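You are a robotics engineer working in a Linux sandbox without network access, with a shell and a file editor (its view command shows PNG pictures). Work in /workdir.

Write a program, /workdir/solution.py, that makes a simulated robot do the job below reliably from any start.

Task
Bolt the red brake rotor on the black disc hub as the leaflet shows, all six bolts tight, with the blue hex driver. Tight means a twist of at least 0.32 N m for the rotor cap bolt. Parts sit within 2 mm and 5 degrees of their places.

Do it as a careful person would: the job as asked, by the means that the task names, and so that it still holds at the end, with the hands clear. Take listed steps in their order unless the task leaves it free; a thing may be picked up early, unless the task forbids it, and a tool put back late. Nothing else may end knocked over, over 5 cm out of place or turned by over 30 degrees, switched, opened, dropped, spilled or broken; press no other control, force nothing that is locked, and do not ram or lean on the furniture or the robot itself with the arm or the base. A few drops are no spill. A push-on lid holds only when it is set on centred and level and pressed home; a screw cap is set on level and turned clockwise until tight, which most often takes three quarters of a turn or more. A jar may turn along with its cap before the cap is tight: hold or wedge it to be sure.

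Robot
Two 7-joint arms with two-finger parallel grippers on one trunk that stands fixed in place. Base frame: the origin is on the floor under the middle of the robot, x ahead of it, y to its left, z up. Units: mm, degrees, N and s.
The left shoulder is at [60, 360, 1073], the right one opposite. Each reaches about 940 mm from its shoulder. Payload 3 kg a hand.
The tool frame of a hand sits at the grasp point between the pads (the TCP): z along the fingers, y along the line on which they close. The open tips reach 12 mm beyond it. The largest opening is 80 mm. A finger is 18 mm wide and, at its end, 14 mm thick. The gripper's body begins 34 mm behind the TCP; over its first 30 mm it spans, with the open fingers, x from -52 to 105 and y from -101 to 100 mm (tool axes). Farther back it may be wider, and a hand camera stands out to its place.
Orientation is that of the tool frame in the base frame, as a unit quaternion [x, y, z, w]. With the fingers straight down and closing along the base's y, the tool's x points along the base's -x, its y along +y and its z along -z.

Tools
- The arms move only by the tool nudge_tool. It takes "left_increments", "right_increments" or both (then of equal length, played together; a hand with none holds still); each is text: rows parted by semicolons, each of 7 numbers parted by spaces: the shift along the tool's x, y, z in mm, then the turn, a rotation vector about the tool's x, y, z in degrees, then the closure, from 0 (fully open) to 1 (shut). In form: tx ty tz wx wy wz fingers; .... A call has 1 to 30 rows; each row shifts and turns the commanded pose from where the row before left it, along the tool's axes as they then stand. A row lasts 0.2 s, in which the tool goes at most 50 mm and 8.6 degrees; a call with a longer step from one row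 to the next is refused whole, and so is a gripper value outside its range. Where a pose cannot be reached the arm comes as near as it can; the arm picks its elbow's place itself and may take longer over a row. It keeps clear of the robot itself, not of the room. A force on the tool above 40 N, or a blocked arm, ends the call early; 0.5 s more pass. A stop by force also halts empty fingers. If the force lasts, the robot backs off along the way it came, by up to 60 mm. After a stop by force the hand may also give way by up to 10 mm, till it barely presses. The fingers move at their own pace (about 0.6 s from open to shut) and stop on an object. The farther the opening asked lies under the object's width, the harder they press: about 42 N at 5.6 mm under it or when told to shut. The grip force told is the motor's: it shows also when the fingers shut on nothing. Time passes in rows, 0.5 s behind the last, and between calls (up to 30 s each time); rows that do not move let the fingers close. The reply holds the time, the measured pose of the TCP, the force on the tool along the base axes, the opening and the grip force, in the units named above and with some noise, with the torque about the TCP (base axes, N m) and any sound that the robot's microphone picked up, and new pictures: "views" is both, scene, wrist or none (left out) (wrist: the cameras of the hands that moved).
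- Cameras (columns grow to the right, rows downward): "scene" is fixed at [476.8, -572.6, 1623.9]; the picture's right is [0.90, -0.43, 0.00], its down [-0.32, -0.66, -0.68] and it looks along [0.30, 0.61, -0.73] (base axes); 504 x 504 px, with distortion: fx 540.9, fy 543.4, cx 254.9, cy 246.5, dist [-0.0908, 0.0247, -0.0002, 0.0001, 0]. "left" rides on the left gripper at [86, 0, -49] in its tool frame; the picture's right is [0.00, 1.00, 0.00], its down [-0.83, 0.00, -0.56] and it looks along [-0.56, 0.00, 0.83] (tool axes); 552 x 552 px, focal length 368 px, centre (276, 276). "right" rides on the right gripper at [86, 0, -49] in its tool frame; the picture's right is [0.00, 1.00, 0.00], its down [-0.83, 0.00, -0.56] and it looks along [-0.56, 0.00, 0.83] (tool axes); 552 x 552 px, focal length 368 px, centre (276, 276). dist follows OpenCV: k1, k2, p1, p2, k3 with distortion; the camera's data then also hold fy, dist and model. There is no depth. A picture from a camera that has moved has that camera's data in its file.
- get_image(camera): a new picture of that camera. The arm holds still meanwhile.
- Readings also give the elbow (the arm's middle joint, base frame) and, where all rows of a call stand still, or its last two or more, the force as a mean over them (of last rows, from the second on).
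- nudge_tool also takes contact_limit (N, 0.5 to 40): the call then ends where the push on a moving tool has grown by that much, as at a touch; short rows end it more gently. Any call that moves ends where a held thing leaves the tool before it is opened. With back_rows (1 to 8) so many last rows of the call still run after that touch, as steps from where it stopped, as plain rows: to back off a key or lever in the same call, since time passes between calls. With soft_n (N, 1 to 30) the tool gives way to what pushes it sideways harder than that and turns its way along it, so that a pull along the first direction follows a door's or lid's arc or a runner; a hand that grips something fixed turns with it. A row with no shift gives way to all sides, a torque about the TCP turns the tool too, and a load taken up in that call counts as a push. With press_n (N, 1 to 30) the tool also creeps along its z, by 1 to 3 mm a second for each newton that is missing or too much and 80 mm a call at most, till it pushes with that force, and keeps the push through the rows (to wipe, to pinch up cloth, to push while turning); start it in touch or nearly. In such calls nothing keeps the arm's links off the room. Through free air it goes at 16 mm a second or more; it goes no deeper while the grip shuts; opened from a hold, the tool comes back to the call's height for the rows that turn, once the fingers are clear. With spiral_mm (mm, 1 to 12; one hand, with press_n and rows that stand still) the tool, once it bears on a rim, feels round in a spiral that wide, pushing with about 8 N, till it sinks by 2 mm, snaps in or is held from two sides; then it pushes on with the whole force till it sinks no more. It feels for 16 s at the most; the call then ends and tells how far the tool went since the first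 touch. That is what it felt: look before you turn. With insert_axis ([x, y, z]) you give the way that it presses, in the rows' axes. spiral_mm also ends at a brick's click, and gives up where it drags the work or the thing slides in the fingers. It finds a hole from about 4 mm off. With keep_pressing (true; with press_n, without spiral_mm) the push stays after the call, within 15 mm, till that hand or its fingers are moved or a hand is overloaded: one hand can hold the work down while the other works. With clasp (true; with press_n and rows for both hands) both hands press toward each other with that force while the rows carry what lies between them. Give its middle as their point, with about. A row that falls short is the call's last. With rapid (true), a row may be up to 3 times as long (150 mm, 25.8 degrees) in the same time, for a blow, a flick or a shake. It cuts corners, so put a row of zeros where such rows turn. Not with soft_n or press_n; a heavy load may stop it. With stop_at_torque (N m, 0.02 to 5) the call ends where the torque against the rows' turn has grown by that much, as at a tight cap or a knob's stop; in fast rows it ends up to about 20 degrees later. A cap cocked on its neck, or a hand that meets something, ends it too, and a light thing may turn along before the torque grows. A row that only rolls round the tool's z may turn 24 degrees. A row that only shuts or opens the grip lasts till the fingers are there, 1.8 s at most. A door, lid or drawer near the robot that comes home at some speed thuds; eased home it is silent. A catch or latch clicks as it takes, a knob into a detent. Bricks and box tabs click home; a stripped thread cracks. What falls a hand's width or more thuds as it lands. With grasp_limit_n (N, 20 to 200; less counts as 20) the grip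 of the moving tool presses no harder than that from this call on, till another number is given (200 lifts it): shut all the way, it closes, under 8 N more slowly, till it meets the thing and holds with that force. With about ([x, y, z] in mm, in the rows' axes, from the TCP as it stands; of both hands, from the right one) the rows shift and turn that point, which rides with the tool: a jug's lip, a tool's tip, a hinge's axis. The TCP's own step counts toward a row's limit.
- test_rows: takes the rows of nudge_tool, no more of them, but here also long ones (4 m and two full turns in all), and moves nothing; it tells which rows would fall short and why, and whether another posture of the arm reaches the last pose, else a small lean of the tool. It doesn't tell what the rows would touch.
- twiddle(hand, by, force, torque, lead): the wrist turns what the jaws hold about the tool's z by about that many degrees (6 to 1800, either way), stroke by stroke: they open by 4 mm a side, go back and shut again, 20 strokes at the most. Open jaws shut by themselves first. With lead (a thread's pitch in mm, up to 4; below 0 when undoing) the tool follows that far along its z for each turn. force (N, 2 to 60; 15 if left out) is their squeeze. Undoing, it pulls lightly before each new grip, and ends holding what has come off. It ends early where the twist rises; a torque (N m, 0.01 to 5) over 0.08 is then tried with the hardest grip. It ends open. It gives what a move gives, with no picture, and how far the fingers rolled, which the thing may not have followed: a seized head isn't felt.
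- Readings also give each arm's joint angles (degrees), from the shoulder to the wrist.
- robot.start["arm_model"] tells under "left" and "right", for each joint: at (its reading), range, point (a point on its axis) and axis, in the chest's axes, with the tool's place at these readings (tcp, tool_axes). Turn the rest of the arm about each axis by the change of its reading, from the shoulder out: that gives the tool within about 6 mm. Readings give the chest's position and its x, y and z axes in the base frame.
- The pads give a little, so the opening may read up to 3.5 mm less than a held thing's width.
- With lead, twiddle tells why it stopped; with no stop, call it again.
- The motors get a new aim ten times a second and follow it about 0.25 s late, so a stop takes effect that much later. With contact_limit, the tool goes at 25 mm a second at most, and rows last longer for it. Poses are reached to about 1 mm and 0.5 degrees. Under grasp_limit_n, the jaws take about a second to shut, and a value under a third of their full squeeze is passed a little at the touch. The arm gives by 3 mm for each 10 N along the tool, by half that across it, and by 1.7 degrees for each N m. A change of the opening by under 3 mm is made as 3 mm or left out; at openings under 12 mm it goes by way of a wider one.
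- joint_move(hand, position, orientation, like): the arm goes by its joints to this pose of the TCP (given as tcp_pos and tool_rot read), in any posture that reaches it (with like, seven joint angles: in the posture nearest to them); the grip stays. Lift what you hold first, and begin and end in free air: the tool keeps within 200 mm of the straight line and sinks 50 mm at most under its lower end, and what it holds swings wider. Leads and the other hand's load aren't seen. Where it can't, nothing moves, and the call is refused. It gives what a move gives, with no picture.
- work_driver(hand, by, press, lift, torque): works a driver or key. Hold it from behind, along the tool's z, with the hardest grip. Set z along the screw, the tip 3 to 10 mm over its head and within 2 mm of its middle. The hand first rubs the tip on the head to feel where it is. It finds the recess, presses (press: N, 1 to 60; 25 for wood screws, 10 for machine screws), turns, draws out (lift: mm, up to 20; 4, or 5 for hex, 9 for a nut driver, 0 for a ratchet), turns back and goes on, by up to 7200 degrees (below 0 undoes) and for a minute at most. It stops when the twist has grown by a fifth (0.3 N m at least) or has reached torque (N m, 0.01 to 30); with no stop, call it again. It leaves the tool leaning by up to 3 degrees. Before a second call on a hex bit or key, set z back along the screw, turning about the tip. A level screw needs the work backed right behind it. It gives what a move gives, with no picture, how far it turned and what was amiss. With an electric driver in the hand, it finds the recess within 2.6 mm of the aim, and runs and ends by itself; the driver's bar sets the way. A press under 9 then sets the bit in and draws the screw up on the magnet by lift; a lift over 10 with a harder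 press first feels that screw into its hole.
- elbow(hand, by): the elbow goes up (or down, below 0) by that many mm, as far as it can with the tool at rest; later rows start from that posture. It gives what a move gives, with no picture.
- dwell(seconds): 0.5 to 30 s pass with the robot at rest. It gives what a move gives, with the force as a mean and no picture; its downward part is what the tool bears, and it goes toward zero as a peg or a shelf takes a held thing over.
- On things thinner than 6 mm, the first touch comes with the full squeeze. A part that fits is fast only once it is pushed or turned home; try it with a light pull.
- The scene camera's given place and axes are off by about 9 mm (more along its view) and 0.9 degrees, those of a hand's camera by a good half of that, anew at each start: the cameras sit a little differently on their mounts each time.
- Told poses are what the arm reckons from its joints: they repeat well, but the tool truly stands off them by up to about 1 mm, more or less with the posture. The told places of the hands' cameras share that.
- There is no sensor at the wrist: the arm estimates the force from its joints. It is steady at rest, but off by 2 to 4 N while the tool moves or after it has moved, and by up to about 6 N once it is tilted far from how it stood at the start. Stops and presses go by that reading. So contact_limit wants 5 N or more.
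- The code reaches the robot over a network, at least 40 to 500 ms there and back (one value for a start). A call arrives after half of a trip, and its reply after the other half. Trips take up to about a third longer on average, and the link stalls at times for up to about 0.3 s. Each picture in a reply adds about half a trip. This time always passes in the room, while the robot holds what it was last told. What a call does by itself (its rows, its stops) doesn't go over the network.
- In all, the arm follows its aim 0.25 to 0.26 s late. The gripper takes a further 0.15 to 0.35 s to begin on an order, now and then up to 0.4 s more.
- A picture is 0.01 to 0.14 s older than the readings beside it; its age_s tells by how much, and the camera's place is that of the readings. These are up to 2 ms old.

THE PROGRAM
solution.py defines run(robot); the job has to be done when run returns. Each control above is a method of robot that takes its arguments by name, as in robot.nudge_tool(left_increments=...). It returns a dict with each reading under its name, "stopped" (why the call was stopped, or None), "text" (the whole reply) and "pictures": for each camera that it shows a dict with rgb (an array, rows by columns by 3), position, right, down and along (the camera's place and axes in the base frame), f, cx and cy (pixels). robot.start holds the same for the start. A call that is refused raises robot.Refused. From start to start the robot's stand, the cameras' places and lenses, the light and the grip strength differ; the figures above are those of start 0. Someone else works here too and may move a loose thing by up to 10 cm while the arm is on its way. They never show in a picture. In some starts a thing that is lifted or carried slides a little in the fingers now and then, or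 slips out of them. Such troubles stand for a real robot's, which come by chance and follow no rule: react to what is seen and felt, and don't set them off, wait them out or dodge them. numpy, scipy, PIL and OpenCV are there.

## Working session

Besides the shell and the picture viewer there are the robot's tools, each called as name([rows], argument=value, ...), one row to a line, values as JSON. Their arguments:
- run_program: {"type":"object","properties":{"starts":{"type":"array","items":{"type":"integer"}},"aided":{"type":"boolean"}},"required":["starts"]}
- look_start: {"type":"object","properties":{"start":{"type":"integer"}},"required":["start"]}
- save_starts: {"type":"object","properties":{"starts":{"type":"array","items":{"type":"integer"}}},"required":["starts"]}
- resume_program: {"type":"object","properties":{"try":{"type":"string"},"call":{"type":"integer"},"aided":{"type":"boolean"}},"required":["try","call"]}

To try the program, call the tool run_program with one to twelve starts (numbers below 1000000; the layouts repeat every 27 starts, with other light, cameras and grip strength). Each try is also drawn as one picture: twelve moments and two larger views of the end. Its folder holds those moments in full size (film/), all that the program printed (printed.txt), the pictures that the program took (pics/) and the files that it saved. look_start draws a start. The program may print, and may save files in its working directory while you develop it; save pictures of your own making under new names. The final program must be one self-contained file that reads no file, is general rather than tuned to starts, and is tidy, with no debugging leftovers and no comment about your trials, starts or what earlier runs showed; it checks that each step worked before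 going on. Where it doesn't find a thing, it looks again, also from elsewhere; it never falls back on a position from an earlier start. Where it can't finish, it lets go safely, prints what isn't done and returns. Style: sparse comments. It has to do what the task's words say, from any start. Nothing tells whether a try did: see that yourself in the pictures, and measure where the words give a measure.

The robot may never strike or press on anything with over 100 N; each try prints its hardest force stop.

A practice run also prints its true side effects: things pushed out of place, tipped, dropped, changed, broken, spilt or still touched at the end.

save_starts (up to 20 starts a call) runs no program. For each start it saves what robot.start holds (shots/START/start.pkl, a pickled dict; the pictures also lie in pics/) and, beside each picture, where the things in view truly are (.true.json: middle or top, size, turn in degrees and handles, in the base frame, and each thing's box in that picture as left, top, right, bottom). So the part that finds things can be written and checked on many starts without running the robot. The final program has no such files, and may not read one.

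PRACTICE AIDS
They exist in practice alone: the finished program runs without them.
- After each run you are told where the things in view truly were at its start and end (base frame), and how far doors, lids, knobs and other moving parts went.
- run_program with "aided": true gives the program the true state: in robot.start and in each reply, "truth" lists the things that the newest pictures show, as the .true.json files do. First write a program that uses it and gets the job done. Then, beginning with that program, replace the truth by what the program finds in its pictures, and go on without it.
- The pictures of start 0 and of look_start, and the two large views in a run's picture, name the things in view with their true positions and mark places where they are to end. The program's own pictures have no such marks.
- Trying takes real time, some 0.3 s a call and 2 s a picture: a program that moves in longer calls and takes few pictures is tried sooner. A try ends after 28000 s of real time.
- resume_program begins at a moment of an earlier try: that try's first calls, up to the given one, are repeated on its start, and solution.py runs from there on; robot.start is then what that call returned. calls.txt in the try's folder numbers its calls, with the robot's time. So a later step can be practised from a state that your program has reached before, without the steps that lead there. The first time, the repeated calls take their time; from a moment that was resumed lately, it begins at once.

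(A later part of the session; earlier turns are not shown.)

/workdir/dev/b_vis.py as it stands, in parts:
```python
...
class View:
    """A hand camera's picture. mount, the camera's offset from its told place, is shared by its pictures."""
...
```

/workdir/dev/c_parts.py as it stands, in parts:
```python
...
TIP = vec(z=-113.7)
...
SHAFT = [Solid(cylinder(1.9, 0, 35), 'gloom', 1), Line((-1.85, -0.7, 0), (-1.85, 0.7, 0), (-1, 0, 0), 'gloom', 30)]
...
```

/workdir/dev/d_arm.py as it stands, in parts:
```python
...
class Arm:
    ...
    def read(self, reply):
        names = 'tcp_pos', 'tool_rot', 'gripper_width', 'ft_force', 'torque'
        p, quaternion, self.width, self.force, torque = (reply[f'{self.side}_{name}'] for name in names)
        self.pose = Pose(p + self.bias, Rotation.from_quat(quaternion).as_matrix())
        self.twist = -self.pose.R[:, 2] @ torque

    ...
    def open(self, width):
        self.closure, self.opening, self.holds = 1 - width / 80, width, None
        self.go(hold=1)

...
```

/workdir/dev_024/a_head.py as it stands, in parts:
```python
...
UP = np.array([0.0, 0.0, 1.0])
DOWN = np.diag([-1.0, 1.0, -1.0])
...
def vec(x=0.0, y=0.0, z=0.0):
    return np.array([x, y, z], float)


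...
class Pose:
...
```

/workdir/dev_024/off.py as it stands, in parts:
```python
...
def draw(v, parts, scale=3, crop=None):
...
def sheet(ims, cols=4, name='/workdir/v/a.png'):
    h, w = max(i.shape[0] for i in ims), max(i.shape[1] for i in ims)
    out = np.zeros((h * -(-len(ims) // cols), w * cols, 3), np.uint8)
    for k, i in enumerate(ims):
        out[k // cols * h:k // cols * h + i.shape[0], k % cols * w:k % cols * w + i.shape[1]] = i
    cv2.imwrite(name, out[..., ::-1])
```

```bash
cd /workdir; sed -n '276,307p' runs/025_start106/trace.txt | cut -c1-180; echo; sed -n '672,686p' runs/025_start106/trace.txt | cut -c1-180; grep -B1 ' depth ' runs/02[25]_*/trace.txt | awk '/ depth /{ if ($4<1.6) print prev "\n" $0} {prev=$0}' | cut -c1-230
```

```text
 170  323.1     r go 1 <737.69 -211.36 839.79 y130.10 t0.11> e [-0.3  0.  -1.4] f [0.90 -1.60 -1.70] tw 0.28 w 13.60 g 0.10  
 171  324.2     r go 1 <737.69 -211.26 840.59 y130.10 t0.11> e [-0.3  0.1 -0.6] f [0.20 -1.00 -0.30] tw 0.18 w 6.80 g 40.80  
 172  325.1     r go 1 <737.69 -211.26 840.59 y130.10 t0.11> e [-0.3  0.1 -0.6] f [0.40 -1.00 0.00] tw 0.18 w 6.80 g 41.00  
 173  326.8     r go 5 <737.69 -211.36 853.49 y130.10 t0.11> e [-0.3  0.  -0.7] f [0.50 -1.60 -1.30] tw -0.08 w 6.80 g 41.00  
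 173  326.8 ===== take_bolt
 174  330.7     r go 16 <681.69 0.64 954.99 y145.45 t0.23> e [-0.1  -0.22 -0.95] f [1.30 -0.60 -1.20] tw 0.14 w 6.40 g 40.60  
 175  330.7     look 49 e [ 0.19 -0.33 -0.88] [ 0.07 -0.18  0.06] bias [0.64 0.09 0.32]
 175  330.7         TRUE rotor cap bolt [684.00 -2.00 939.00] -67.00 0 [932.00 945.00]
 175  330.7         TRUE rotor cap bolt [722.00 -4.00 936.00] 112.00 0 [929.00 942.00]
 175  330.7 seen rotor <703.01 -13.30 932.07 y28.46 t0.00> 0.69 moved [0.02 0.39 0.32] tried 0
 175  330.7 seen bolt <685.03 -2.74 947.87 y0.06 t0.19> 0.50 moved [-0.04 -1.19  0.  ] tried 0
 176  332.3     r go 3 <681.44 2.39 953.82 y145.45 t0.23> e [-0.43 -0.07  0.06] f [0.70 -1.60 -1.20] tw 0.09 w 6.40 g 41.00  
 177  333.7     r go 3 <681.44 2.29 953.82 y145.45 t0.23> e [-0.43 -0.17  0.06] f [0.70 -1.50 -1.20] tw 0.09 w 6.40 g 41.10  
 178  334.9     r go 3 <681.54 2.39 953.82 y145.45 t0.26> e [-0.33 -0.07  0.06] f [0.00 -1.50 -2.10] tw 0.03 w 6.40 g 41.30  
 179  336.2     r go 13 <681.34 1.99 952.02 y145.56 t0.36> e [0. 0. 0.] f [-0.90 -1.90 -4.40] tw 0.31 w 6.40 g 41.10 stopped in row 3 (right hand): the force on the tool changed by
 179  336.2 depth 0.24 [-0.53 -0.47 -0.24] <-4.35 -1.00 7.19 y145.51 t0.00>
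 180  337.7     r go 4 <681.44 1.99 952.12 y145.45 t0.23> e [-0.43 -0.47 -3.14] f [-2.50 -3.60 -10.40] tw 0.24 w 6.00 g 40.90  
 181  337.7     look 50 e [-0.11 -0.32 -3.23] [-0.02  0.07  0.05] bias [0.8  0.16 0.28]
 181  337.7         TRUE red brake rotor [703.00 -13.00 931.00] -92.00 0 [930.00 932.00]
 181  337.7         TRUE rotor cap bolt [684.00 0.00 936.00] -63.00 0 [929.00 942.00]
 181  337.7         TRUE rotor cap bolt [722.00 -3.00 936.00] 112.00 0 [929.00 942.00]
 181  337.7         TRUE rotor cap bolt [701.00 -35.00 936.00] -4.00 0 [929.00 942.00]
 181  337.7         TRUE black disc hub [702.00 -13.00 877.00] -91.00 0 [809.00 945.00]
 181  337.7 seen rotor <703.37 -12.19 931.98 y27.51 t0.00> 0.66 moved [ 0.36  1.12 -0.09] tried 0
 181  337.7 seen bolt <684.31 0.78 944.84 y0.05 t0.07> 0.59 moved [-0.47  1.93  0.  ] tried 0
 182  339.3     r go 3 <682.70 2.16 952.58 y145.45 t0.23> e [-0.2   0.22 -1.1 ] f [-4.70 -3.20 -11.20] tw 0.14 w 6.00 g 41.20  
 183  341.4     r go 13 <681.80 2.16 952.08 y145.45 t0.11> e [0. 0. 0.] f [-6.30 -4.40 -4.00] tw 0.15 w 6.00 g 40.50 stopped in row 6 (right hand): the force on the tool changed by
 183  341.4 depth 0.10 [-1.1   0.22 -0.1 ] <-2.88 0.33 7.19 y145.51 t0.00>
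 184  342.8     r go 4 <683.00 2.16 952.58 y145.45 t0.34> e [ 0.1   0.22 -2.6 ] f [-5.40 -2.50 -8.90] tw 0.11 w 6.00 g 40.80  
 185  342.8     look 51 e [-0.03  0.43 -2.71] [-0.    0.19  0.06] bias [0.73 0.27 0.22]
 185  342.8         TRUE red brake rotor [704.00 -13.00 932.00] -93.00 0 [930.00 933.00]
 185  342.8         TRUE rotor cap bolt [685.00 0.00 936.00] -64.00 0 [930.00 943.00]

 395  817.2     r go 3 <708.26 15.43 954.95 y-95.27 t0.26> e [-0.33  0.39  0.8 ] f [-0.20 -1.90 -1.60] tw 0.19 w 6.80 g 40.80  
 396  818.5     r go 3 <708.66 14.53 953.95 y-94.78 t0.26> e [ 0.07 -0.51 -0.2 ] f [0.10 -2.30 -1.70] tw 0.17 w 6.80 g 41.30  
 397  819.8     r go 3 <708.36 14.73 953.95 y-95.11 t0.11> e [-0.23 -0.31 -0.2 ] f [0.00 -1.70 -1.10] tw 0.14 w 6.80 g 40.90  
 398  822.0     r go 13 <707.86 14.63 950.75 y-95.11 t0.11> e [0. 0. 0.] f [-0.60 -2.10 -2.10] tw 0.20 w 6.80 g 41.10 stopped in row 7 (right hand): the force on the tool changed b
 398  822.0 depth 1.90 [-0.73 -0.41 -1.9 ] <4.29 0.06 7.99 y-95.17 t0.00>
 399  823.6     r go 1 <708.66 15.53 950.65 y-95.19 t0.11> e [ 0.8  0.9 -0.1] f [0.10 -2.20 -1.40] tw 0.22 w 14.00 g 0.00  
 400  825.5     r go 6 <708.26 15.03 972.35 y-95.11 t0.11> e [ 0.4  0.4 -0.4] f [0.00 -3.00 -2.70] tw -0.01 w 14.00 g 0.10  
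 400  825.5 ===== start_bolt
 401  826.8     r go 3 <708.76 15.33 971.65 y-95.19 t0.11> e [0.17 0.29 0.  ] f [-0.50 -2.10 -2.60] tw 0.14 w 14.00 g 0.10  
 402  826.8     look 76 e [ 0.25  0.03 -0.02] [0.02 0.05 0.05] bias [0.8  0.21 0.14]
 402  826.8         TRUE rotor cap bolt [707.00 10.00 936.00] -16.00 0 [929.00 942.00]
 402  826.8         TRUE black disc hub [705.00 -11.00 877.00] -92.00 0 [809.00 945.00]
 402  826.8 seen rotor <705.89 -11.36 931.58 y27.44 t0.00> 0.56 moved [-0.2  -0.24 -0.07] tried 0
 402  826.8 seen bolt <707.38 10.74 941.58 y0.00 t0.00> 0.40 moved [-0.64  0.21  0.  ] tried 0
 402  826.8 ##### TROUBLE the bolt is not where it should be
```

```bash
cd /workdir; grep -n '#####' runs/025_start102/trace.txt runs/025_start2/trace.txt | cut -c1-150; n=$(grep -n 'driver has slid' runs/025_start102/trace.txt | cut -d: -f1); sed -n "$((n-32)),$((n+45))p" runs/025_start102/trace.txt | cut -c1-170
```

```text
runs/025_start102/trace.txt:199: 132  235.0 ##### TROUBLE the rack was not felt where it was seen
runs/025_start102/trace.txt:303: 191  332.4 ##### TROUBLE the driver has slid in the fingers
runs/025_start102/trace.txt:348: 217  368.5 ##### TROUBLE the driver does not enter its block
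runs/025_start102/trace.txt:387: 239  397.8 ##### TROUBLE the driver does not enter its block
runs/025_start102/trace.txt:429: 264  431.8 ##### TROUBLE the driver does not enter its block
runs/025_start102/trace.txt:468: 286  461.9 ##### TROUBLE the driver does not enter its block
runs/025_start2/trace.txt:62:  45   76.1 ##### TROUBLE the hub is not in the fingers
runs/025_start2/trace.txt:309: 199  332.1 ##### TROUBLE the driver has slid in the fingers
runs/025_start2/trace.txt:404: 263  438.0 ##### TROUBLE the driver was not found
runs/025_start2/trace.txt:479: 317  521.6 ##### TROUBLE the driver was not found
runs/025_start2/trace.txt:554: 371  605.0 ##### TROUBLE the driver was not found
runs/025_start2/trace.txt:629: 425  688.5 ##### TROUBLE the driver was not found
 179  310.6     r go 3 <633.53 63.90 972.45 y147.23 t0.36> e [ 0.39 -0.44  0.24] f [-1.40 -0.30 0.60] tw -0.00 w 13.60 g 0.00  
 180  310.6     look 51 e [ 0.55 -0.37  0.26] [-0.35  0.09  0.12] bias [-0.09 -0.76  0.26]
 180  310.6         TRUE rotor cap bolt [637.00 62.00 936.00] -118.00 0 [929.00 942.00]
 180  310.6 seen rotor <654.79 49.84 931.98 y-29.99 t0.00> 0.72 moved [-0.06 -0.17 -0.24] tried 0
 180  310.6 seen bolt <636.03 61.83 941.98 y0.00 t0.00> 0.80 moved [-0.31  0.01  0.  ] tried 0
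 180  310.6 ===== check_bolt
 181  312.1     r go 1 <633.61 64.04 972.46 y147.23 t0.36> e [ 0.2  -0.12  0.12] f [-1.40 -0.10 0.50] tw -0.02 w 39.50 g 0.00  
 182  316.8     r go 20 <799.81 -169.86 963.16 y-90.32 t0.36> e [0.03 0.39 0.43] f [-0.20 -0.40 3.40] tw -0.08 w 39.50 g 0.10  
 183  316.8     look 52 e [0.27 0.22 0.46] [-0.27  0.1  -0.17] bias [ 0.02 -0.85  0.28]
 183  316.8 seen driver <799.95 -171.41 922.73 y89.97 t0.00> 0.95 moved [ 0.18 -1.15  0.  ] tried 0
 184  319.6     r go 9 <799.72 -170.95 923.48 y-89.84 t0.11> e [-0.23  0.46  0.75] f [-1.40 -1.20 1.80] tw -0.03 w 39.50 g 0.00  
 185  320.8     r go 1 <799.52 -170.95 923.18 y-89.84 t0.11> e [-0.43  0.46  0.45] f [-1.60 -2.30 1.30] tw 0.01 w 17.10 g 44.30  
 186  321.7     r go 1 <799.52 -170.95 923.18 y-89.84 t0.11> e [-0.43  0.46  0.45] f [-1.40 -2.20 1.40] tw 0.02 w 17.10 g 43.90  
 187  325.2     r go 14 <800.02 -171.25 986.98 y-90.00 t0.11> e [0.07 0.16 0.25] f [-1.60 0.40 -0.80] tw -0.07 w 17.10 g 44.00  
 188  325.2     look 53 e [ 0.08  0.63 -0.07] [-0.09  0.03  0.06] bias [ 0.03 -0.61  0.12]
 188  325.2         TRUE blue hex driver [800.00 -170.00 935.00] -90.00 0 [873.00 997.00]
 188  325.2 seen driver <800.03 -172.51 987.32 y90.03 t0.09> 0.85 moved [-0.   -1.74  0.65] tried 0
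 188  325.2 seen bit <800.34 -170.95 873.62 y90.03 t0.09> 0.96 moved [0.36 1.74 0.  ] tried 0
 188  325.2 seen driver <799.92 -171.48 986.49 y90.03 t0.80> 0.87 moved [-0.11  1.03 -0.83] tried 0
 188  325.2 seen bit <800.29 -170.49 872.80 y90.03 t0.80> 0.98 moved [ 0.06 -0.57  0.  ] tried 0
 188  325.2 driver <0.70 0.11 0.18 y180.00 t0.63> [ -0.46  -0.31 113.88]
 188  325.2 ===== take_driver
 189  330.5     r go 22 <654.03 27.69 1071.42 y38.07 t0.32> e [-0.17 -0.22 -0.43] f [-0.20 -0.10 1.20] tw 0.01 w 17.10 g 44.40  
 190  332.4     r go 6 <654.13 27.69 1058.72 y37.92 t0.32> e [-0.07 -0.22 -0.13] f [-1.20 -0.10 3.00] tw -0.05 w 17.10 g 44.20  
 191  332.4     look 54 e [-0.13 -0.27 -0.11] [-0.27  0.09 -0.25] bias [-0.   -0.64  0.14]
 191  332.4         TRUE blue hex driver [654.00 28.00 1007.00] 38.00 0 [945.00 1069.00]
 191  332.4 seen rotor <655.60 49.71 932.18 y-29.95 t0.00> 0.80 moved [ 0.81 -0.12  0.2 ] tried 0
 191  332.4 seen driver <654.83 28.29 1058.79 y-142.09 t0.82> 0.94 moved [0.14 0.3  0.23] tried 0
 191  332.4 seen bit <646.08 21.16 945.19 y-142.09 t0.82> 0.85 moved [-7.39 -6.21  0.09] tried 4
 191  332.4 seen driver <653.29 27.25 1058.79 y-142.10 t5.67> 0.58 moved [-1.54 -1.04  0.  ] tried 0
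 191  332.4 seen bit <646.22 21.24 945.65 y-142.10 t5.67> 0.85 moved [1.64 1.07 0.  ] tried 0
 191  332.4 driver <-0.85 -0.17 -0.04 y179.99 t4.45> [ -9.68  -0.08 113.32]
 191  332.4 ##### TROUBLE the driver has slid in the fingers
 191  332.4 ===== trouble
 192  332.4         NOW red brake rotor [655.00 50.00 931.00] -90.00 0 [930.00 932.00]
 192  332.4         NOW rotor cap bolt [637.00 62.00 936.00] -118.00 0 [929.00 942.00]
 192  332.4         NOW rotor cap bolt [675.00 60.00 936.00] 114.00 0 [929.00 942.00]
 192  332.4         NOW rotor cap bolt [654.00 28.00 936.00] -49.00 0 [929.00 942.00]
 192  332.4         NOW blue hex driver [654.00 28.00 1007.00] 38.00 0 [945.00 1069.00]
 192  332.4         NOW black disc hub [655.00 50.00 877.00] -90.00 0 [809.00 945.00]
 193  332.4         NOW red brake rotor [655.00 50.00 931.00] -90.00 0 [930.00 932.00]
 193  332.4         NOW rotor cap bolt [637.00 62.00 936.00] -118.00 0 [929.00 942.00]
 193  332.4         NOW rotor cap bolt [675.00 60.00 936.00] 114.00 0 [929.00 942.00]
 193  332.4         NOW rotor cap bolt [654.00 28.00 936.00] -49.00 0 [929.00 942.00]
 193  332.4         NOW blue hex driver [654.00 28.00 1007.00] 38.00 0 [945.00 1069.00]
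 193  332.4         NOW black disc hub [655.00 50.00 877.00] -90.00 0 [809.00 945.00]
 194  338.5     r go 23 <800.60 -171.24 987.84 y-89.61 t4.07> e [ 0.82  1.03 -0.42] f [-0.20 1.80 2.30] tw 0.01 w 17.10 g 44.20  
 195  338.5     look 55 e [ 0.62  1.23 -0.46] [ 0.44 -0.32  0.3 ] bias [-0.1  -0.54  0.12]
 195  338.5         TRUE blue hex driver [801.00 -174.00 936.00] -90.00 4 [871.00 1001.00]
 195  338.5 seen driver <800.18 -171.13 988.48 y90.47 t0.54> 0.65 moved [-0.38 -0.95  0.7 ] tried 0
 195  338.5 seen bit <801.01 -167.68 874.79 y90.47 t0.54> 0.96 moved [0.19 2.58 0.  ] tried 0
 195  338.5 seen driver <800.16 -171.15 989.09 y90.48 t1.78> 0.60 moved [-0.03 -0.03  0.6 ] tried 0
 195  338.5 seen bit <801.04 -168.00 875.44 y90.48 t1.78> 0.98 moved [ 0.06 -0.29  0.  ] tried 0
 195  338.5 driver <0.21 0.24 -1.28 y179.99 t5.60> [-10.89   0.06 111.88]
 195  338.5 seen block <800.03 -170.48 848.53 y-0.01 t0.00> 0.99 moved [0.08 0.93 0.  ] tried 0
 196  341.3     r go 9 <800.30 -169.44 963.52 y-90.00 t5.60> e [ 0.04  0.96 -0.42] f [-2.30 -0.20 2.70] tw 0.04 w 17.10 g 43.80  
 197  342.6     r go 3 <800.50 -170.94 964.32 y-90.00 t5.60> e [ 0.24 -0.54  0.38] f [-2.50 1.70 0.80] tw 0.07 w 17.10 g 44.30  
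 198  343.8     r go 3 <800.60 -169.94 963.62 y-89.65 t5.86> e [ 0.34  0.46 -0.32] f [-2.20 -0.10 3.00] tw -0.06 w 17.10 g 44.00  
 199  345.6     r go 9 <800.60 -169.84 962.52 y-89.65 t5.86> e [0. 0. 0.] f [-1.10 -0.30 3.90] tw -0.07 w 17.10 g 43.90 stopped in row 6 (right hand): the force on the to
 200  346.5     r go 1 <800.00 -171.04 963.42 y-89.67 t5.35> e [-0.26 -0.64 -0.52] f [-1.40 0.00 3.10] tw -0.05 w 17.10 g 44.10  
 201  347.8     r go 3 <800.40 -169.54 963.92 y-89.59 t5.51> e [ 0.14 -0.34 -0.02] f [-0.20 -0.30 0.90] tw -0.07 w 17.10 g 44.40  
 202  349.5     r go 9 <800.00 -169.24 962.72 y-89.59 t5.51> e [0. 0. 0.] f [-2.10 -0.90 2.70] tw 0.04 w 17.10 g 44.50 stopped in row 5 (right hand): the force on the too
 203  350.4     r go 1 <799.80 -169.74 963.52 y-90.27 t5.21> e [-0.46 -0.54 -0.42] f [-2.40 -1.30 2.00] tw 0.05 w 17.10 g 43.80  
 204  351.6     r go 3 <799.80 -171.64 963.32 y-90.26 t5.28> e [-0.47 -0.04 -0.62] f [-0.70 0.00 3.30] tw -0.05 w 17.10 g 44.00  
 205  352.9     r go 3 <800.90 -171.94 964.12 y-90.17 t5.68> e [ 0.63 -0.34  0.18] f [-0.40 0.60 2.00] tw -0.02 w 17.10 g 43.80  
 206  354.1     r go 3 <800.00 -171.74 963.92 y-89.67 t5.52> e [-0.27 -0.14 -0.02] f [-1.10 1.20 0.90] tw -0.05 w 17.10 g 44.10  
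 207  355.9     r go 9 <799.90 -171.54 962.62 y-89.58 t5.52> e [0. 0. 0.] f [-1.60 0.00 1.60] tw -0.06 w 17.10 g 44.00 stopped in row 6 (right hand): the force on the too
 208  356.8     r go 1 <800.70 -171.94 963.32 y-90.17 t5.76> e [ 0.43 -0.34 -0.62] f [-0.30 0.20 1.10] tw -0.09 w 17.10 g 44.40  
 209  358.1     r go 3 <799.60 -170.14 963.32 y-90.17 t5.76> e [ 0.54  0.26 -0.62] f [-0.80 0.70 0.80] tw -0.07 w 17.10 g 43.80  
 210  359.3     r go 3 <799.40 -170.24 964.12 y-89.68 t5.68> e [0.34 0.16 0.18] f [0.40 -0.40 1.20] tw 0.01 w 17.10 g 44.00  
 211  361.1     r go 9 <799.40 -170.84 962.52 y-89.68 t5.68> e [0. 0. 0.] f [-0.90 1.00 3.70] tw -0.07 w 17.10 g 44.00 stopped in row 5 (right hand): the force on the too
 212  362.1     r go 1 <798.80 -169.64 964.12 y-90.07 t5.52> e [-0.26  0.76  0.18] f [-0.50 -0.20 2.10] tw 0.01 w 17.10 g 43.70  
 213  363.3     r go 3 <801.00 -170.24 963.42 y-90.23 t5.52> e [-0.46  0.16 -0.52] f [-2.10 0.60 1.00] tw 0.05 w 17.10 g 44.10  
 214  364.6     r go 3 <801.00 -170.44 964.42 y-89.74 t5.52> e [-0.46 -0.04  0.48] f [-0.50 -0.50 2.50] tw 0.06 w 17.10 g 44.50  
 215  365.9     r go 3 <801.90 -170.94 964.32 y-89.74 t5.52> e [ 0.44 -0.54  0.38] f [-2.00 0.80 2.00] tw 0.08 w 17.10 g 44.40  
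 216  367.6     r go 10 <801.80 -170.64 962.62 y-89.74 t5.52> e [0. 0. 0.] f [-0.50 -0.70 2.40] tw -0.10 w 17.10 g 44.10 stopped in row 5 (right hand): the force on the t
 217  368.5     r go 1 <801.80 -170.44 963.52 y-89.68 t5.76> e [ 0.34 -0.04 -0.42] f [-0.10 1.30 1.30] tw -0.05 w 17.10 g 43.90  
 217  368.5 ##### TROUBLE the driver does not enter its block
```

```bash
cd /workdir; n=$(grep -n 'driver has slid' runs/025_start2/trace.txt | cut -d: -f1); sed -n "$((n-40)),$((n+50))p" runs/025_start2/trace.txt | cut -c1-170
```

```text
 183  303.3     r go 3 <677.77 47.33 953.00 y153.99 t0.26> e [ 0.3   0.17 -0.02] f [0.90 -1.00 0.70] tw -0.07 w 6.80 g 39.60  
 184  305.4     r go 13 <677.47 47.03 949.10 y153.99 t0.26> e [0. 0. 0.] f [0.60 -1.00 0.90] tw 0.06 w 6.80 g 40.30 stopped in row 7 (right hand): the force on the tool c
 184  305.4 depth 2.42 [ 0.   -0.13 -2.42] <-3.20 0.13 8.11 y154.04 t0.00>
 185  307.2     r go 1 <677.47 47.03 949.10 y153.99 t0.26> e [0. 0. 0.] f [0.40 -1.30 0.90] tw 0.09 w 13.60 g 0.10  
 186  309.1     r go 6 <677.57 46.93 971.60 y153.99 t0.26> e [ 0.1 -0.1  0.5] f [0.90 -0.70 -1.70] tw -0.03 w 13.60 g 0.00  
 186  309.1 ===== start_bolt
 187  310.3     r go 3 <677.57 46.93 971.60 y153.99 t0.26> e [ 0.1  -0.23  1.08] f [0.90 -0.60 -1.80] tw -0.02 w 13.60 g 0.00  
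 188  310.3     look 54 e [ 0.46 -0.03  1.25] [ 0.27  0.19 -0.05] bias [0.75 0.63 0.08]
 188  310.3         TRUE red brake rotor [699.00 36.00 931.00] -83.00 0 [930.00 932.00]
 188  310.3         TRUE rotor cap bolt [679.00 46.00 936.00] -115.00 0 [929.00 942.00]
 188  310.3         TRUE rotor cap bolt [717.00 49.00 936.00] 115.00 0 [929.00 942.00]
 188  310.3 seen rotor <700.29 36.33 930.73 y-23.04 t0.00> 0.65 moved [0.11 0.09 0.32] tried 0
 188  310.3 seen bolt <680.31 45.91 940.73 y0.00 t0.00> 0.85 moved [-0.22 -0.08  0.  ] tried 0
 188  310.3 ===== check_bolt
 189  311.8     r go 1 <677.75 47.13 971.68 y153.98 t0.41> e [ 0.05 -0.01  0.54] f [2.00 -1.30 -0.60] tw 0.03 w 39.80 g 0.00  
 190  316.3     r go 19 <750.95 -170.67 962.38 y-90.00 t0.23> e [ 0.33 -0.05  0.74] f [1.80 -1.20 0.00] tw 0.00 w 39.80 g 0.20  
 191  316.3     look 55 e [-0.09 -0.12  0.51] [-0.17 -0.18  0.26] bias [ 0.54  0.6  -0.03]
 191  316.3 seen driver <750.59 -171.00 921.64 y89.93 t0.00> 0.99 moved [-0.03 -0.38  0.  ] tried 0
 192  319.0     r go 9 <750.64 -170.30 921.07 y-90.00 t0.23> e [ 0.05  0.7  -0.58] f [1.40 -1.50 -0.50] tw -0.08 w 39.80 g 0.00  
 193  320.2     r go 1 <750.64 -170.50 921.07 y-90.00 t0.23> e [ 0.05  0.5  -0.58] f [1.30 -1.50 -0.20] tw -0.05 w 17.00 g 40.50  
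 194  321.1     r go 1 <750.64 -170.50 921.07 y-90.00 t0.26> e [ 0.05  0.5  -0.58] f [1.50 -1.50 0.00] tw -0.05 w 17.00 g 40.30  
 195  324.6     r go 14 <750.54 -170.30 985.37 y-90.00 t0.23> e [-0.05  0.7  -0.28] f [0.90 -1.90 -1.60] tw -0.16 w 17.00 g 39.90  
 196  324.6     look 56 e [-0.13  0.66 -0.19] [-0.17 -0.2   0.08] bias [0.5  0.58 0.01]
 196  324.6         TRUE blue hex driver [750.00 -170.00 935.00] -90.00 0 [873.00 997.00]
 196  324.6 seen driver <750.36 -171.40 985.89 y90.01 t0.26> 0.88 moved [-0.1  -1.06  0.45] tried 0
 196  324.6 seen bit <750.84 -160.00 872.16 y90.01 t0.26> 0.68 moved [ 0.08 11.73 -0.04] tried 10
 196  324.6 seen driver <750.52 -167.91 984.55 y90.03 t5.72> 0.67 moved [ 0.16  3.49 -1.34] tried 0
 196  324.6 seen bit <750.85 -159.72 870.82 y90.03 t5.72> 0.68 moved [-0.15 -3.13 -0.6 ] tried 10
 196  324.6 driver <-2.44 -0.06 0.89 y180.00 t4.29> [-10.93   0.01 114.27]
 196  324.6 ===== take_driver
 197  330.2     r go 21 <711.30 21.28 1071.01 y35.38 t0.23> e [0.57 0.57 0.01] f [-0.90 -2.80 -0.90] tw 0.01 w 17.00 g 39.60  
 198  332.1     r go 6 <711.30 21.58 1058.11 y35.28 t0.26> e [0.57 0.87 0.11] f [2.30 0.50 -0.80] tw -0.08 w 17.00 g 39.80  
 199  332.1     look 57 e [0.85 0.72 0.27] [-0.15  0.2   0.08] bias [0.64 0.5  0.09]
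 199  332.1         TRUE blue hex driver [710.00 21.00 1008.00] 35.00 0 [946.00 1070.00]
 199  332.1 seen rotor <700.63 36.27 931.09 y-23.01 t0.00> 0.70 moved [ 0.34 -0.05  0.36] tried 0
 199  332.1 seen driver <710.80 20.94 1058.57 y-144.65 t4.53> 0.65 moved [1.24 0.88 1.18] tried 0
 199  332.1 seen bit <700.49 13.38 945.69 y-144.65 t4.53> 0.72 moved [-3.03 -2.31  0.47] tried 10
 199  332.1 seen driver <711.54 21.34 1058.56 y-144.66 t2.47> 0.85 moved [ 0.74  0.39 -0.  ] tried 4
 199  332.1 seen bit <700.43 13.32 945.48 y-144.66 t2.47> 0.71 moved [-7.25 -5.02  0.52] tried 10
 199  332.1 driver <-0.09 0.05 -0.29 y-179.99 t6.66> [-13.27   0.15 112.64]
 199  332.1 ##### TROUBLE the driver has slid in the fingers
 199  332.1 ===== trouble
 200  332.1         NOW red brake rotor [699.00 36.00 931.00] -83.00 0 [930.00 932.00]
 200  332.1         NOW rotor cap bolt [679.00 46.00 936.00] -115.00 0 [929.00 942.00]
 200  332.1         NOW rotor cap bolt [717.00 49.00 936.00] 115.00 0 [929.00 942.00]
 200  332.1         NOW rotor cap bolt [700.00 14.00 936.00] -136.00 0 [929.00 942.00]
 200  332.1         NOW blue hex driver [710.00 21.00 1008.00] 35.00 0 [946.00 1070.00]
 200  332.1         NOW black disc hub [699.00 36.00 877.00] -83.00 0 [809.00 945.00]
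 201  332.1         NOW red brake rotor [699.00 36.00 931.00] -83.00 0 [930.00 932.00]
 201  332.1         NOW rotor cap bolt [679.00 46.00 936.00] -115.00 0 [929.00 942.00]
 201  332.1         NOW rotor cap bolt [717.00 49.00 936.00] 115.00 0 [929.00 942.00]
 201  332.1         NOW rotor cap bolt [700.00 14.00 936.00] -136.00 0 [929.00 942.00]
 201  332.1         NOW blue hex driver [710.00 21.00 1008.00] 35.00 0 [946.00 1070.00]
 201  332.1         NOW black disc hub [699.00 36.00 877.00] -83.00 0 [809.00 945.00]
 202  338.4     r go 23 <749.94 -171.80 986.59 y-89.99 t6.49> e [-0.7  -0.67 -0.27] f [1.00 -1.40 -1.40] tw 0.03 w 17.00 g 40.30  
 203  338.4     look 58 e [-0.84 -0.57 -0.1 ] [0.15 0.08 0.04] bias [0.57 0.55 0.18]
 203  338.4         TRUE blue hex driver [749.00 -177.00 937.00] -90.00 6 [871.00 1003.00]
 203  338.4 seen driver <749.69 -171.43 986.89 y90.04 t3.85> 0.88 moved [-0.06  0.14 -0.16] tried 4
 203  338.4 seen bit <749.75 -177.08 873.45 y90.04 t3.85> 0.69 moved [0.21 1.99 0.  ] tried 10
 203  338.4 seen driver <749.72 -171.03 986.81 y90.04 t2.85> 0.78 moved [ 0.03  0.4  -0.07] tried 0
 203  338.4 seen bit <749.85 -160.69 872.51 y90.04 t2.85> 0.70 moved [ 0.07 16.   -0.75] tried 10
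 203  338.4 driver <-0.66 0.08 -0.13 y180.00 t11.65> [-23.63  -0.11 111.23]
 203  338.4 seen block <750.87 -170.62 847.44 y-0.24 t0.00> 0.99 moved [0.28 0.38 0.  ] tried 0
 204  341.3     r go 8 <750.57 -170.85 964.08 y-89.93 t11.45> e [-0.38  0.45 -0.08] f [-0.30 -0.50 -0.50] tw 0.02 w 17.00 g 39.80  
 205  342.6     r go 3 <750.57 -170.95 964.08 y-89.93 t11.45> e [-0.38  0.35 -0.08] f [-0.60 -0.50 -0.70] tw 0.02 w 17.00 g 40.00  
 206  343.8     r go 3 <750.97 -171.75 964.48 y-89.98 t12.02> e [ 0.02 -0.45  0.32] f [0.60 0.80 -0.70] tw 0.03 w 17.00 g 40.20  
 207  346.5     r go 10 <750.87 -171.85 954.28 y-89.98 t12.02> e [-0.08 -0.55 -0.88] f [0.90 -0.50 0.50] tw 0.02 w 17.00 g 39.70  
 208  348.9     r go 9 <751.37 -172.05 925.28 y-89.96 t12.11> e [ 0.42 -0.75  0.62] f [0.70 -4.50 1.60] tw -0.13 w 17.00 g 39.70  
 209  350.8     r go 6 <751.27 -172.25 919.88 y-89.97 t12.10> e [ 0.32 -0.95  1.22] f [1.20 -3.20 0.80] tw -0.20 w 17.00 g 39.80  
 209  350.8 stowed [  0.03  -1.83 -41.28]
 210  352.5     r go 1 <750.87 -172.05 919.48 y-90.00 t12.18> e [-0.08 -0.75  0.82] f [1.00 -0.60 -0.60] tw -0.14 w 40.10 g 0.00  
 211  354.1     r go 5 <750.87 -171.85 953.28 y-90.04 t11.61> e [-0.08 -0.55 -0.38] f [2.50 -1.40 -1.00] tw 0.07 w 40.10 g 0.10  
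 211  354.1 ===== return_driver
 212  355.0     l go 1 <400.62 400.32 1150.71 y179.89 t0.11> e [-0.5  0.6 -0.6] f [0.90 2.00 0.10] tw -0.13 w 27.50 g 0.10  
 213  355.8     l go 1 <399.82 400.82 1149.61 y179.89 t0.11> e [-0.18  0.82 -0.39] f [0.90 1.70 -0.10] tw -0.13 w 27.50 g 0.10  
 214  356.7     r go 1 <751.07 -171.55 953.48 y-90.04 t11.61> e [ 0.12 -0.25 -0.18] f [2.80 -1.10 -1.10] tw 0.09 w 40.10 g 0.20  
 215  359.9     r go 13 <400.17 -398.95 1150.28 y179.54 t0.36> e [0.17 1.05 0.28] f [1.10 -0.90 0.30] tw 0.14 w 40.10 g 0.10  
 216  363.0     r go 12 <583.27 -10.25 1194.18 y-158.57 t0.11> e [ 1.31  0.76 -0.32] f [2.30 -1.40 -1.40] tw 0.19 w 40.10 g 0.00  
 217  363.0     look 59 e [ 0.99  1.13 -0.1 ] [-0.08 -0.1  -0.35] bias [0.41 0.74 0.29]
 217  363.0         TRUE blue hex driver [751.00 -89.00 871.00] 91.00 180 [809.00 933.00]
 218  365.3     r go 7 <664.11 5.44 1030.59 y-138.18 t14.96> e [-0.47  1.18  0.31] f [1.10 -0.50 -0.30] tw -0.17 w 40.10 g 0.00  
 219  365.3     look 60 e [-0.67  1.25  0.11] [0.16 0.09 0.14] bias [0.31 0.77 0.19]
 220  368.4     r go 11 <682.01 46.67 1039.19 y151.76 t0.26> e [-0.13  0.54 -0.16] f [0.00 0.30 -1.00] tw 0.03 w 40.10 g 0.00  
 221  368.4     look 61 e [ 0.36  0.12 -0.16] [-0.15  0.17 -0.02] bias [0.56 0.56 0.19]
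 222  373.4     r go 21 <711.56 18.66 1038.49 y-58.15 t0.26> e [ 0.15  0.05 -0.86] f [0.60 -0.30 -0.10] tw -0.18 w 40.10 g 0.20  
 223  373.4     look 62 e [ 0.16  0.11 -0.73] [-0.07  0.15  0.18] bias [0.57 0.59 0.26]
 224  376.7     r go 12 <719.67 43.69 1039.16 y21.79 t0.11> e [-0.12 -0.31 -0.19] f [1.40 -1.40 -0.10] tw 0.01 w 40.10 g 0.10  
 225  376.7     look 63 e [ 0.16 -0.39 -0.33] [ 0.08 -0.1   0.06] bias [0.71 0.54 0.19]
 225  376.7 cal [ 0.56 -4.19 -9.69  0.2   0.06  0.28] [0.84 0.80 0.67 0.62]
 225  376.7 rotor <700.37 36.27 931.25 y-23.04 t0.00>
 226  383.4     r go 27 <573.31 -185.16 1073.29 y-173.58 t0.26> e [ 0.07 -0.61 -0.62] f [1.40 -0.20 2.40] tw 0.12 w 40.10 g 0.00  
```

```bash
cd /workdir; diff <(cat dev/{a_head,b_vis,c_parts,d_arm,e_job}.py) <(head -1112 runs/025_start2/solution.py) | head -60; for s in 2 101 110; do n=$(grep -n -m1 '#####' runs/025_start$s/trace.txt | cut -d: -f1); echo "== $s"; sed -n "$((n-9)),$((n+6))p" runs/025_start$s/trace.txt | cut -c1-200; done; grep -c '#####' runs/02[25]*/trace.txt
```

```text
477,478c477,478
<         names = 'tcp_pos', 'tool_rot', 'gripper_width', 'ft_force', 'torque'
<         p, quaternion, self.width, self.force, torque = (reply[f'{self.side}_{name}'] for name in names)
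---
>         p, quaternion, self.width, torque = (reply[f'{self.side}_{name}']
>                                              for name in ('tcp_pos', 'tool_rot', 'gripper_width', 'torque'))
523c523
<         if stop and 'asked' not in stop and 'left the tool' not in stop:
---
>         if stop and 'asked' not in stop:
== 2
  38   63.7 hub <735.80 20.06 930.04 y-29.83 t0.00> 0.98 0.70
  39   64.8     l go 1 <724.16 37.60 1018.37 y123.28 t7.85> e [-0.11 -0.22  0.08] f [-0.30 2.20 0.20] tw 0.06 w 79.90 g 0.10  
  40   66.9     l go 7 <735.86 19.70 961.57 y153.07 t0.16> e [ 0.06 -0.37 -0.17] f [-0.30 1.40 0.60] tw -0.02 w 79.90 g 0.00  
  41   66.9     look 16 e [-0.26 -0.42  0.03] [-0.01  0.11 -0.15] bias [ 0.2  -0.83  0.07]
  41   66.9 seen hub <735.33 19.92 930.04 y-29.90 t0.00> 0.76 moved [-0.47 -0.14  0.  ] tried 0
  42   69.7     l go 10 <735.80 19.77 916.87 y153.07 t0.16> e [ 0.47 -0.15  0.13] f [-0.10 0.90 0.60] tw -0.00 w 79.90 g 0.00  
  43   71.5     l go 1 <735.70 19.57 916.97 y153.07 t0.16> e [ 0.37 -0.35  0.23] f [0.20 0.80 0.40] tw -0.02 w 57.50 g 40.50  
  44   72.4     l go 1 <735.70 19.57 916.97 y153.07 t0.16> e [ 0.37 -0.35  0.23] f [0.20 0.80 0.50] tw -0.00 w 57.50 g 40.10  
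  45   76.1     l go 13 <737.20 18.67 939.67 y153.29 t0.26> e [0. 0. 0.] f [1.00 -0.70 -14.40] tw 0.02 w 47.90 g 38.80 stopped in row 13 (left hand): the held thing left the tool; the commanded pose i
  45   76.1 ##### TROUBLE the hub is not in the fingers
  45   76.1 ===== trouble
  46   76.1         NOW red brake rotor [710.00 190.00 838.00] -70.00 0 [837.00 839.00]
  46   76.1         NOW black disc hub [734.00 19.00 877.00] -81.00 0 [809.00 946.00]
  46   76.1         NOW blue hex driver [750.00 -170.00 871.00] -90.00 0 [809.00 933.00]
  47   76.1         NOW red brake rotor [710.00 190.00 838.00] -70.00 0 [837.00 839.00]
  47   76.1         NOW black disc hub [734.00 19.00 877.00] -81.00 0 [809.00 946.00]
== 101
  34   55.8     r go 1 <814.40 -49.44 1017.14 y-126.54 t10.20> e [ 0.15  0.   -0.23] f [1.90 0.00 3.40] tw 0.27 w 79.90 g 0.10  
  35   57.9     r go 7 <825.80 -34.24 959.94 y-156.77 t14.35> e [ 0.01 -0.05 -0.09] f [0.70 0.00 1.20] tw 0.30 w 79.90 g 0.10  
  36   57.9     look 14 e [-0.3  -0.31 -0.13] [0.23 0.09 0.23] bias [ 0.64 -0.27  0.12]
  36   57.9 seen hub <835.74 -30.18 929.71 y-30.12 t0.00> 0.69 moved [-0.24 -0.33  0.  ] tried 0
  37   60.5     r go 9 <835.64 -29.77 916.62 y-156.77 t14.35> e [-0.1   0.41  0.2 ] f [0.20 -0.70 2.70] tw 0.31 w 79.90 g 0.10  
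  38   62.3     r go 1 <835.84 -29.97 916.72 y-157.10 t14.17> e [0.1  0.21 0.3 ] f [2.10 1.00 1.30] tw 0.04 w 58.00 g 24.60  
  39   63.2     r go 1 <835.84 -29.97 916.72 y-157.10 t14.17> e [0.1  0.21 0.3 ] f [1.80 1.10 1.20] tw -0.01 w 58.00 g 24.20  
  40   67.3     r go 13 <835.44 -29.67 930.32 y-157.10 t14.05> e [-0.3   0.51 -0.1 ] f [1.30 -0.30 -18.50] tw 0.07 w 58.00 g 23.70  
  41   73.5     r go 30 <710.44 -27.17 943.32 y-156.91 t15.09> e [0. 0. 0.] f [0.50 -4.30 6.60] tw 0.33 w 32.20 g 24.00 stopped in row 28 (right hand): the held thing left the tool; the commanded pose
  41   73.5 ##### TROUBLE the hub is not in the fingers
  41   73.5 ===== trouble
  42   73.5         NOW red brake rotor [810.00 140.00 838.00] -70.00 0 [837.00 839.00]
  42   73.5         NOW black disc hub [706.00 -29.00 877.00] -91.00 0 [809.00 945.00]
  42   73.5         NOW blue hex driver [850.00 -220.00 871.00] -90.00 0 [809.00 933.00]
  43   73.5         NOW red brake rotor [810.00 140.00 838.00] -70.00 0 [837.00 839.00]
  43   73.5         NOW black disc hub [706.00 -29.00 877.00] -91.00 0 [809.00 945.00]
== 110
  39   67.7     l go 1 <723.03 38.43 1019.78 y123.11 t7.80> e [-0.26  0.13  0.08] f [-0.30 1.70 -0.70] tw 0.10 w 80.00 g 0.10  
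  40   69.8     l go 7 <734.43 19.53 961.28 y153.04 t0.23> e [-0.06 -0.22 -0.03] f [1.30 0.20 -0.40] tw 0.02 w 80.00 g 0.00  
  41   69.8     look 16 e [ 0.03 -0.14  0.23] [-0.   -0.25 -0.27] bias [-0.53 -0.43  0.01]
  41   69.8 seen hub <734.40 19.71 929.61 y-29.99 t0.00> 0.73 moved [-0.08 -0.03  0.  ] tried 0
  42   72.8     l go 10 <734.57 19.37 916.61 y153.04 t0.23> e [ 0.17 -0.35  0.3 ] f [0.20 0.00 0.40] tw -0.04 w 80.00 g 0.10  
  43   74.8     l go 1 <734.37 19.57 916.11 y153.40 t0.34> e [-0.03 -0.15 -0.2 ] f [0.30 0.50 -0.20] tw -0.00 w 57.80 g 25.20  
  44   75.7     l go 1 <734.37 19.57 916.11 y153.40 t0.34> e [-0.03 -0.15 -0.2 ] f [0.10 0.40 -0.20] tw -0.01 w 57.80 g 25.00  
  45   79.0     l go 13 <734.67 19.57 930.11 y153.29 t0.26> e [ 0.27 -0.15 -0.2 ] f [0.10 0.40 -19.90] tw 0.12 w 57.80 g 25.20  
  46   80.5     l go 12 <723.77 17.87 938.11 y153.04 t0.81> e [0. 0. 0.] f [-2.00 -2.80 1.00] tw 0.12 w 48.10 g 24.80 stopped in row 4 (left hand): the force on the tool passed its limit at 40 N (the 
  46   80.5 ##### TROUBLE the hub is not in the fingers
  46   80.5 ===== trouble
  47   80.5         NOW red brake rotor [710.00 190.00 838.00] -70.00 0 [837.00 839.00]
  47   80.5         NOW black disc hub [723.00 19.00 877.00] -83.00 0 [809.00 945.00]
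  47   80.5         NOW blue hex driver [750.00 -170.00 871.00] -90.00 0 [809.00 933.00]
  48   80.5         NOW red brake rotor [710.00 190.00 838.00] -70.00 0 [837.00 839.00]
  48   80.5         NOW black disc hub [723.00 19.00 877.00] -83.00 0 [809.00 945.00]
runs/022_start100/trace.txt:1
runs/022_start101/trace.txt:1
runs/022_start102/trace.txt:1
runs/022_start103/trace.txt:0
runs/022_start104/trace.txt:1
runs/022_start105/trace.txt:1
runs/022_start106/trace.txt:1
runs/022_start107/trace.txt:1
runs/022_start108/trace.txt:1
runs/022_start109/trace.txt:1
runs/022_start110/trace.txt:1
runs/022_start111/trace.txt:1
runs/025_start100/trace.txt:0
runs/025_start101/trace.txt:1
runs/025_start102/trace.txt:6
runs/025_start104/trace.txt:6
runs/025_start105/trace.txt:6
runs/025_start106/trace.txt:6
runs/025_start107/trace.txt:0
runs/025_start108/trace.txt:6
runs/025_start109/trace.txt:0
runs/025_start110/trace.txt:4
runs/025_start111/trace.txt:0
runs/025_start2/trace.txt:6
```

```bash
cd /workdir; cat dev/t27.py; for d in runs/025_*; do echo $d $(grep -m1 'w 7\.[0-9]* g' $d/trace.txt | grep -o ' g [0-9.]*') $(grep -A1 '===== take_bolt' $d/trace.txt | grep -o ' w [0-9.]*' | tr -d 'w\n') '|' $(grep ' driver <' $d/trace.txt | grep -v seen | grep -o ' t[0-9.]*>' | tr -d 't>\n'); done
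```

```text
exec(open('/workdir/dev/off.py').read())
import time
S=[]
def dbg(*a):
    if a[0]=='seen': S.append('%s:%.2f/%d' % (a[1], a[3], a[-1]))
job = Job.__new__(Job)
for s in ('100','103','105','106','111'):
    job.handle = Pose(vec(z=2), DOWN)
    for v in looks('022_start'+s):
        t = after(v, 'driver') 
        if not t and not (s == '100' and v.file == sorted(glob.glob(v.file[:-8]+'v*.pkl'))[-1]): continue
        if t and 'y' not in t: continue
        if t and '[' not in t: continue
        t0 = time.time()
        try: job.see_driver(v)
        except Trouble as e: print(e)
        print(v.file[-12:-4], job.handle, job.tip, *S); S.clear()
runs/025_start100 g 31.90 7.20 6.70 6.70 7.00 6.70 7.00 | 0.00 0.35 0.46 0.17 0.49 0.47 0.25 0.30 0.22 0.21 0.48
runs/025_start101 g 24.30 7.30 7.10 7.00 6.90 7.00 7.00 | 0.00 0.00 0.28 0.29 0.34 0.21 0.39 0.43 0.31 0.28 0.30 0.39 0.32 0.33 0.06
runs/025_start102 g 43.70 7.00 6.60 6.60 | 0.00 0.00 0.63 4.45 5.60 5.76 6.00 5.73
runs/025_start104 | 0.00 0.00 0.00 0.00 0.00 0.00
runs/025_start105 g 24.80 7.30 6.90 6.90 7.30 | 0.00 0.48 0.41 0.45 0.34 0.32 0.51 0.63 0.00 0.00 0.00 0.00 0.00
runs/025_start106 g 40.60 7.20 6.80 6.40 6.80 | 0.00 0.00 0.00 0.48 0.32 0.08 0.20 0.17 0.00
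runs/025_start107 g 32.70 7.00 6.70 7.00 7.00 7.00 6.70 | 0.00 0.37 0.29 0.04 0.20 0.24 0.39 0.30 0.19 0.17 0.17
runs/025_start108 | 0.00 0.00 0.00 0.00 0.00 0.00
runs/025_start109 g 39.00 7.00 6.70 6.70 6.70 6.70 6.70 | 0.00 0.35 0.26 0.30 0.12 0.19 0.11 0.34 0.29 0.19 0.12 0.40
runs/025_start110 g 24.50 7.00 7.00 6.80 6.80 7.20 6.50 | 0.00 0.00 0.00 0.00 0.00 0.30 0.36 0.13 0.13 0.11 0.61 0.66 0.39 0.13 0.21 0.07
runs/025_start111 g 43.60 7.20 6.70 6.70 6.70 6.70 6.70 | 0.00 0.48 0.60 0.34 0.31 0.44 0.22 0.29 0.21 0.35 0.50
runs/025_start2 g 39.70 7.10 6.80 6.80 | 0.00 0.00 4.29 6.66 11.65
```

```bash
cd /workdir; cat > dev/t30.py <<'E'
exec(open('/workdir/dev/off.py').read())
def dbg(*a): pass
def load(f):
    d = pickle.load(open(f, 'rb')); v = View(d['picture'], d['mount'], d['width']); v.file=f; return v
ims=[]
for f in ('025_start102/v053','025_start102/v054','025_start2/v056','025_start2/v057'):
    v = load(f'runs/{f}.pkl')
    h = v.tool @ Pose(vec(), DOWN)
    ims.append(draw(v, [], 2))
    ims[-1] = cv2.resize(ims[-1], (552,552), interpolation=cv2.INTER_AREA)
for f in ('025_start102/v053','025_start102/v054','025_start2/v056','025_start2/v057'):
    v = load(f'runs/{f}.pkl')
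    h = v.tool @ Pose(vec(), DOWN)
    ims.append(draw(v, [(SHAFT, h @ Pose(TIP))], 6, (h(TIP+UP*10), 46)))
sheet(ims)
E
python3 dev/t30.py
```

```text
(no output)
```

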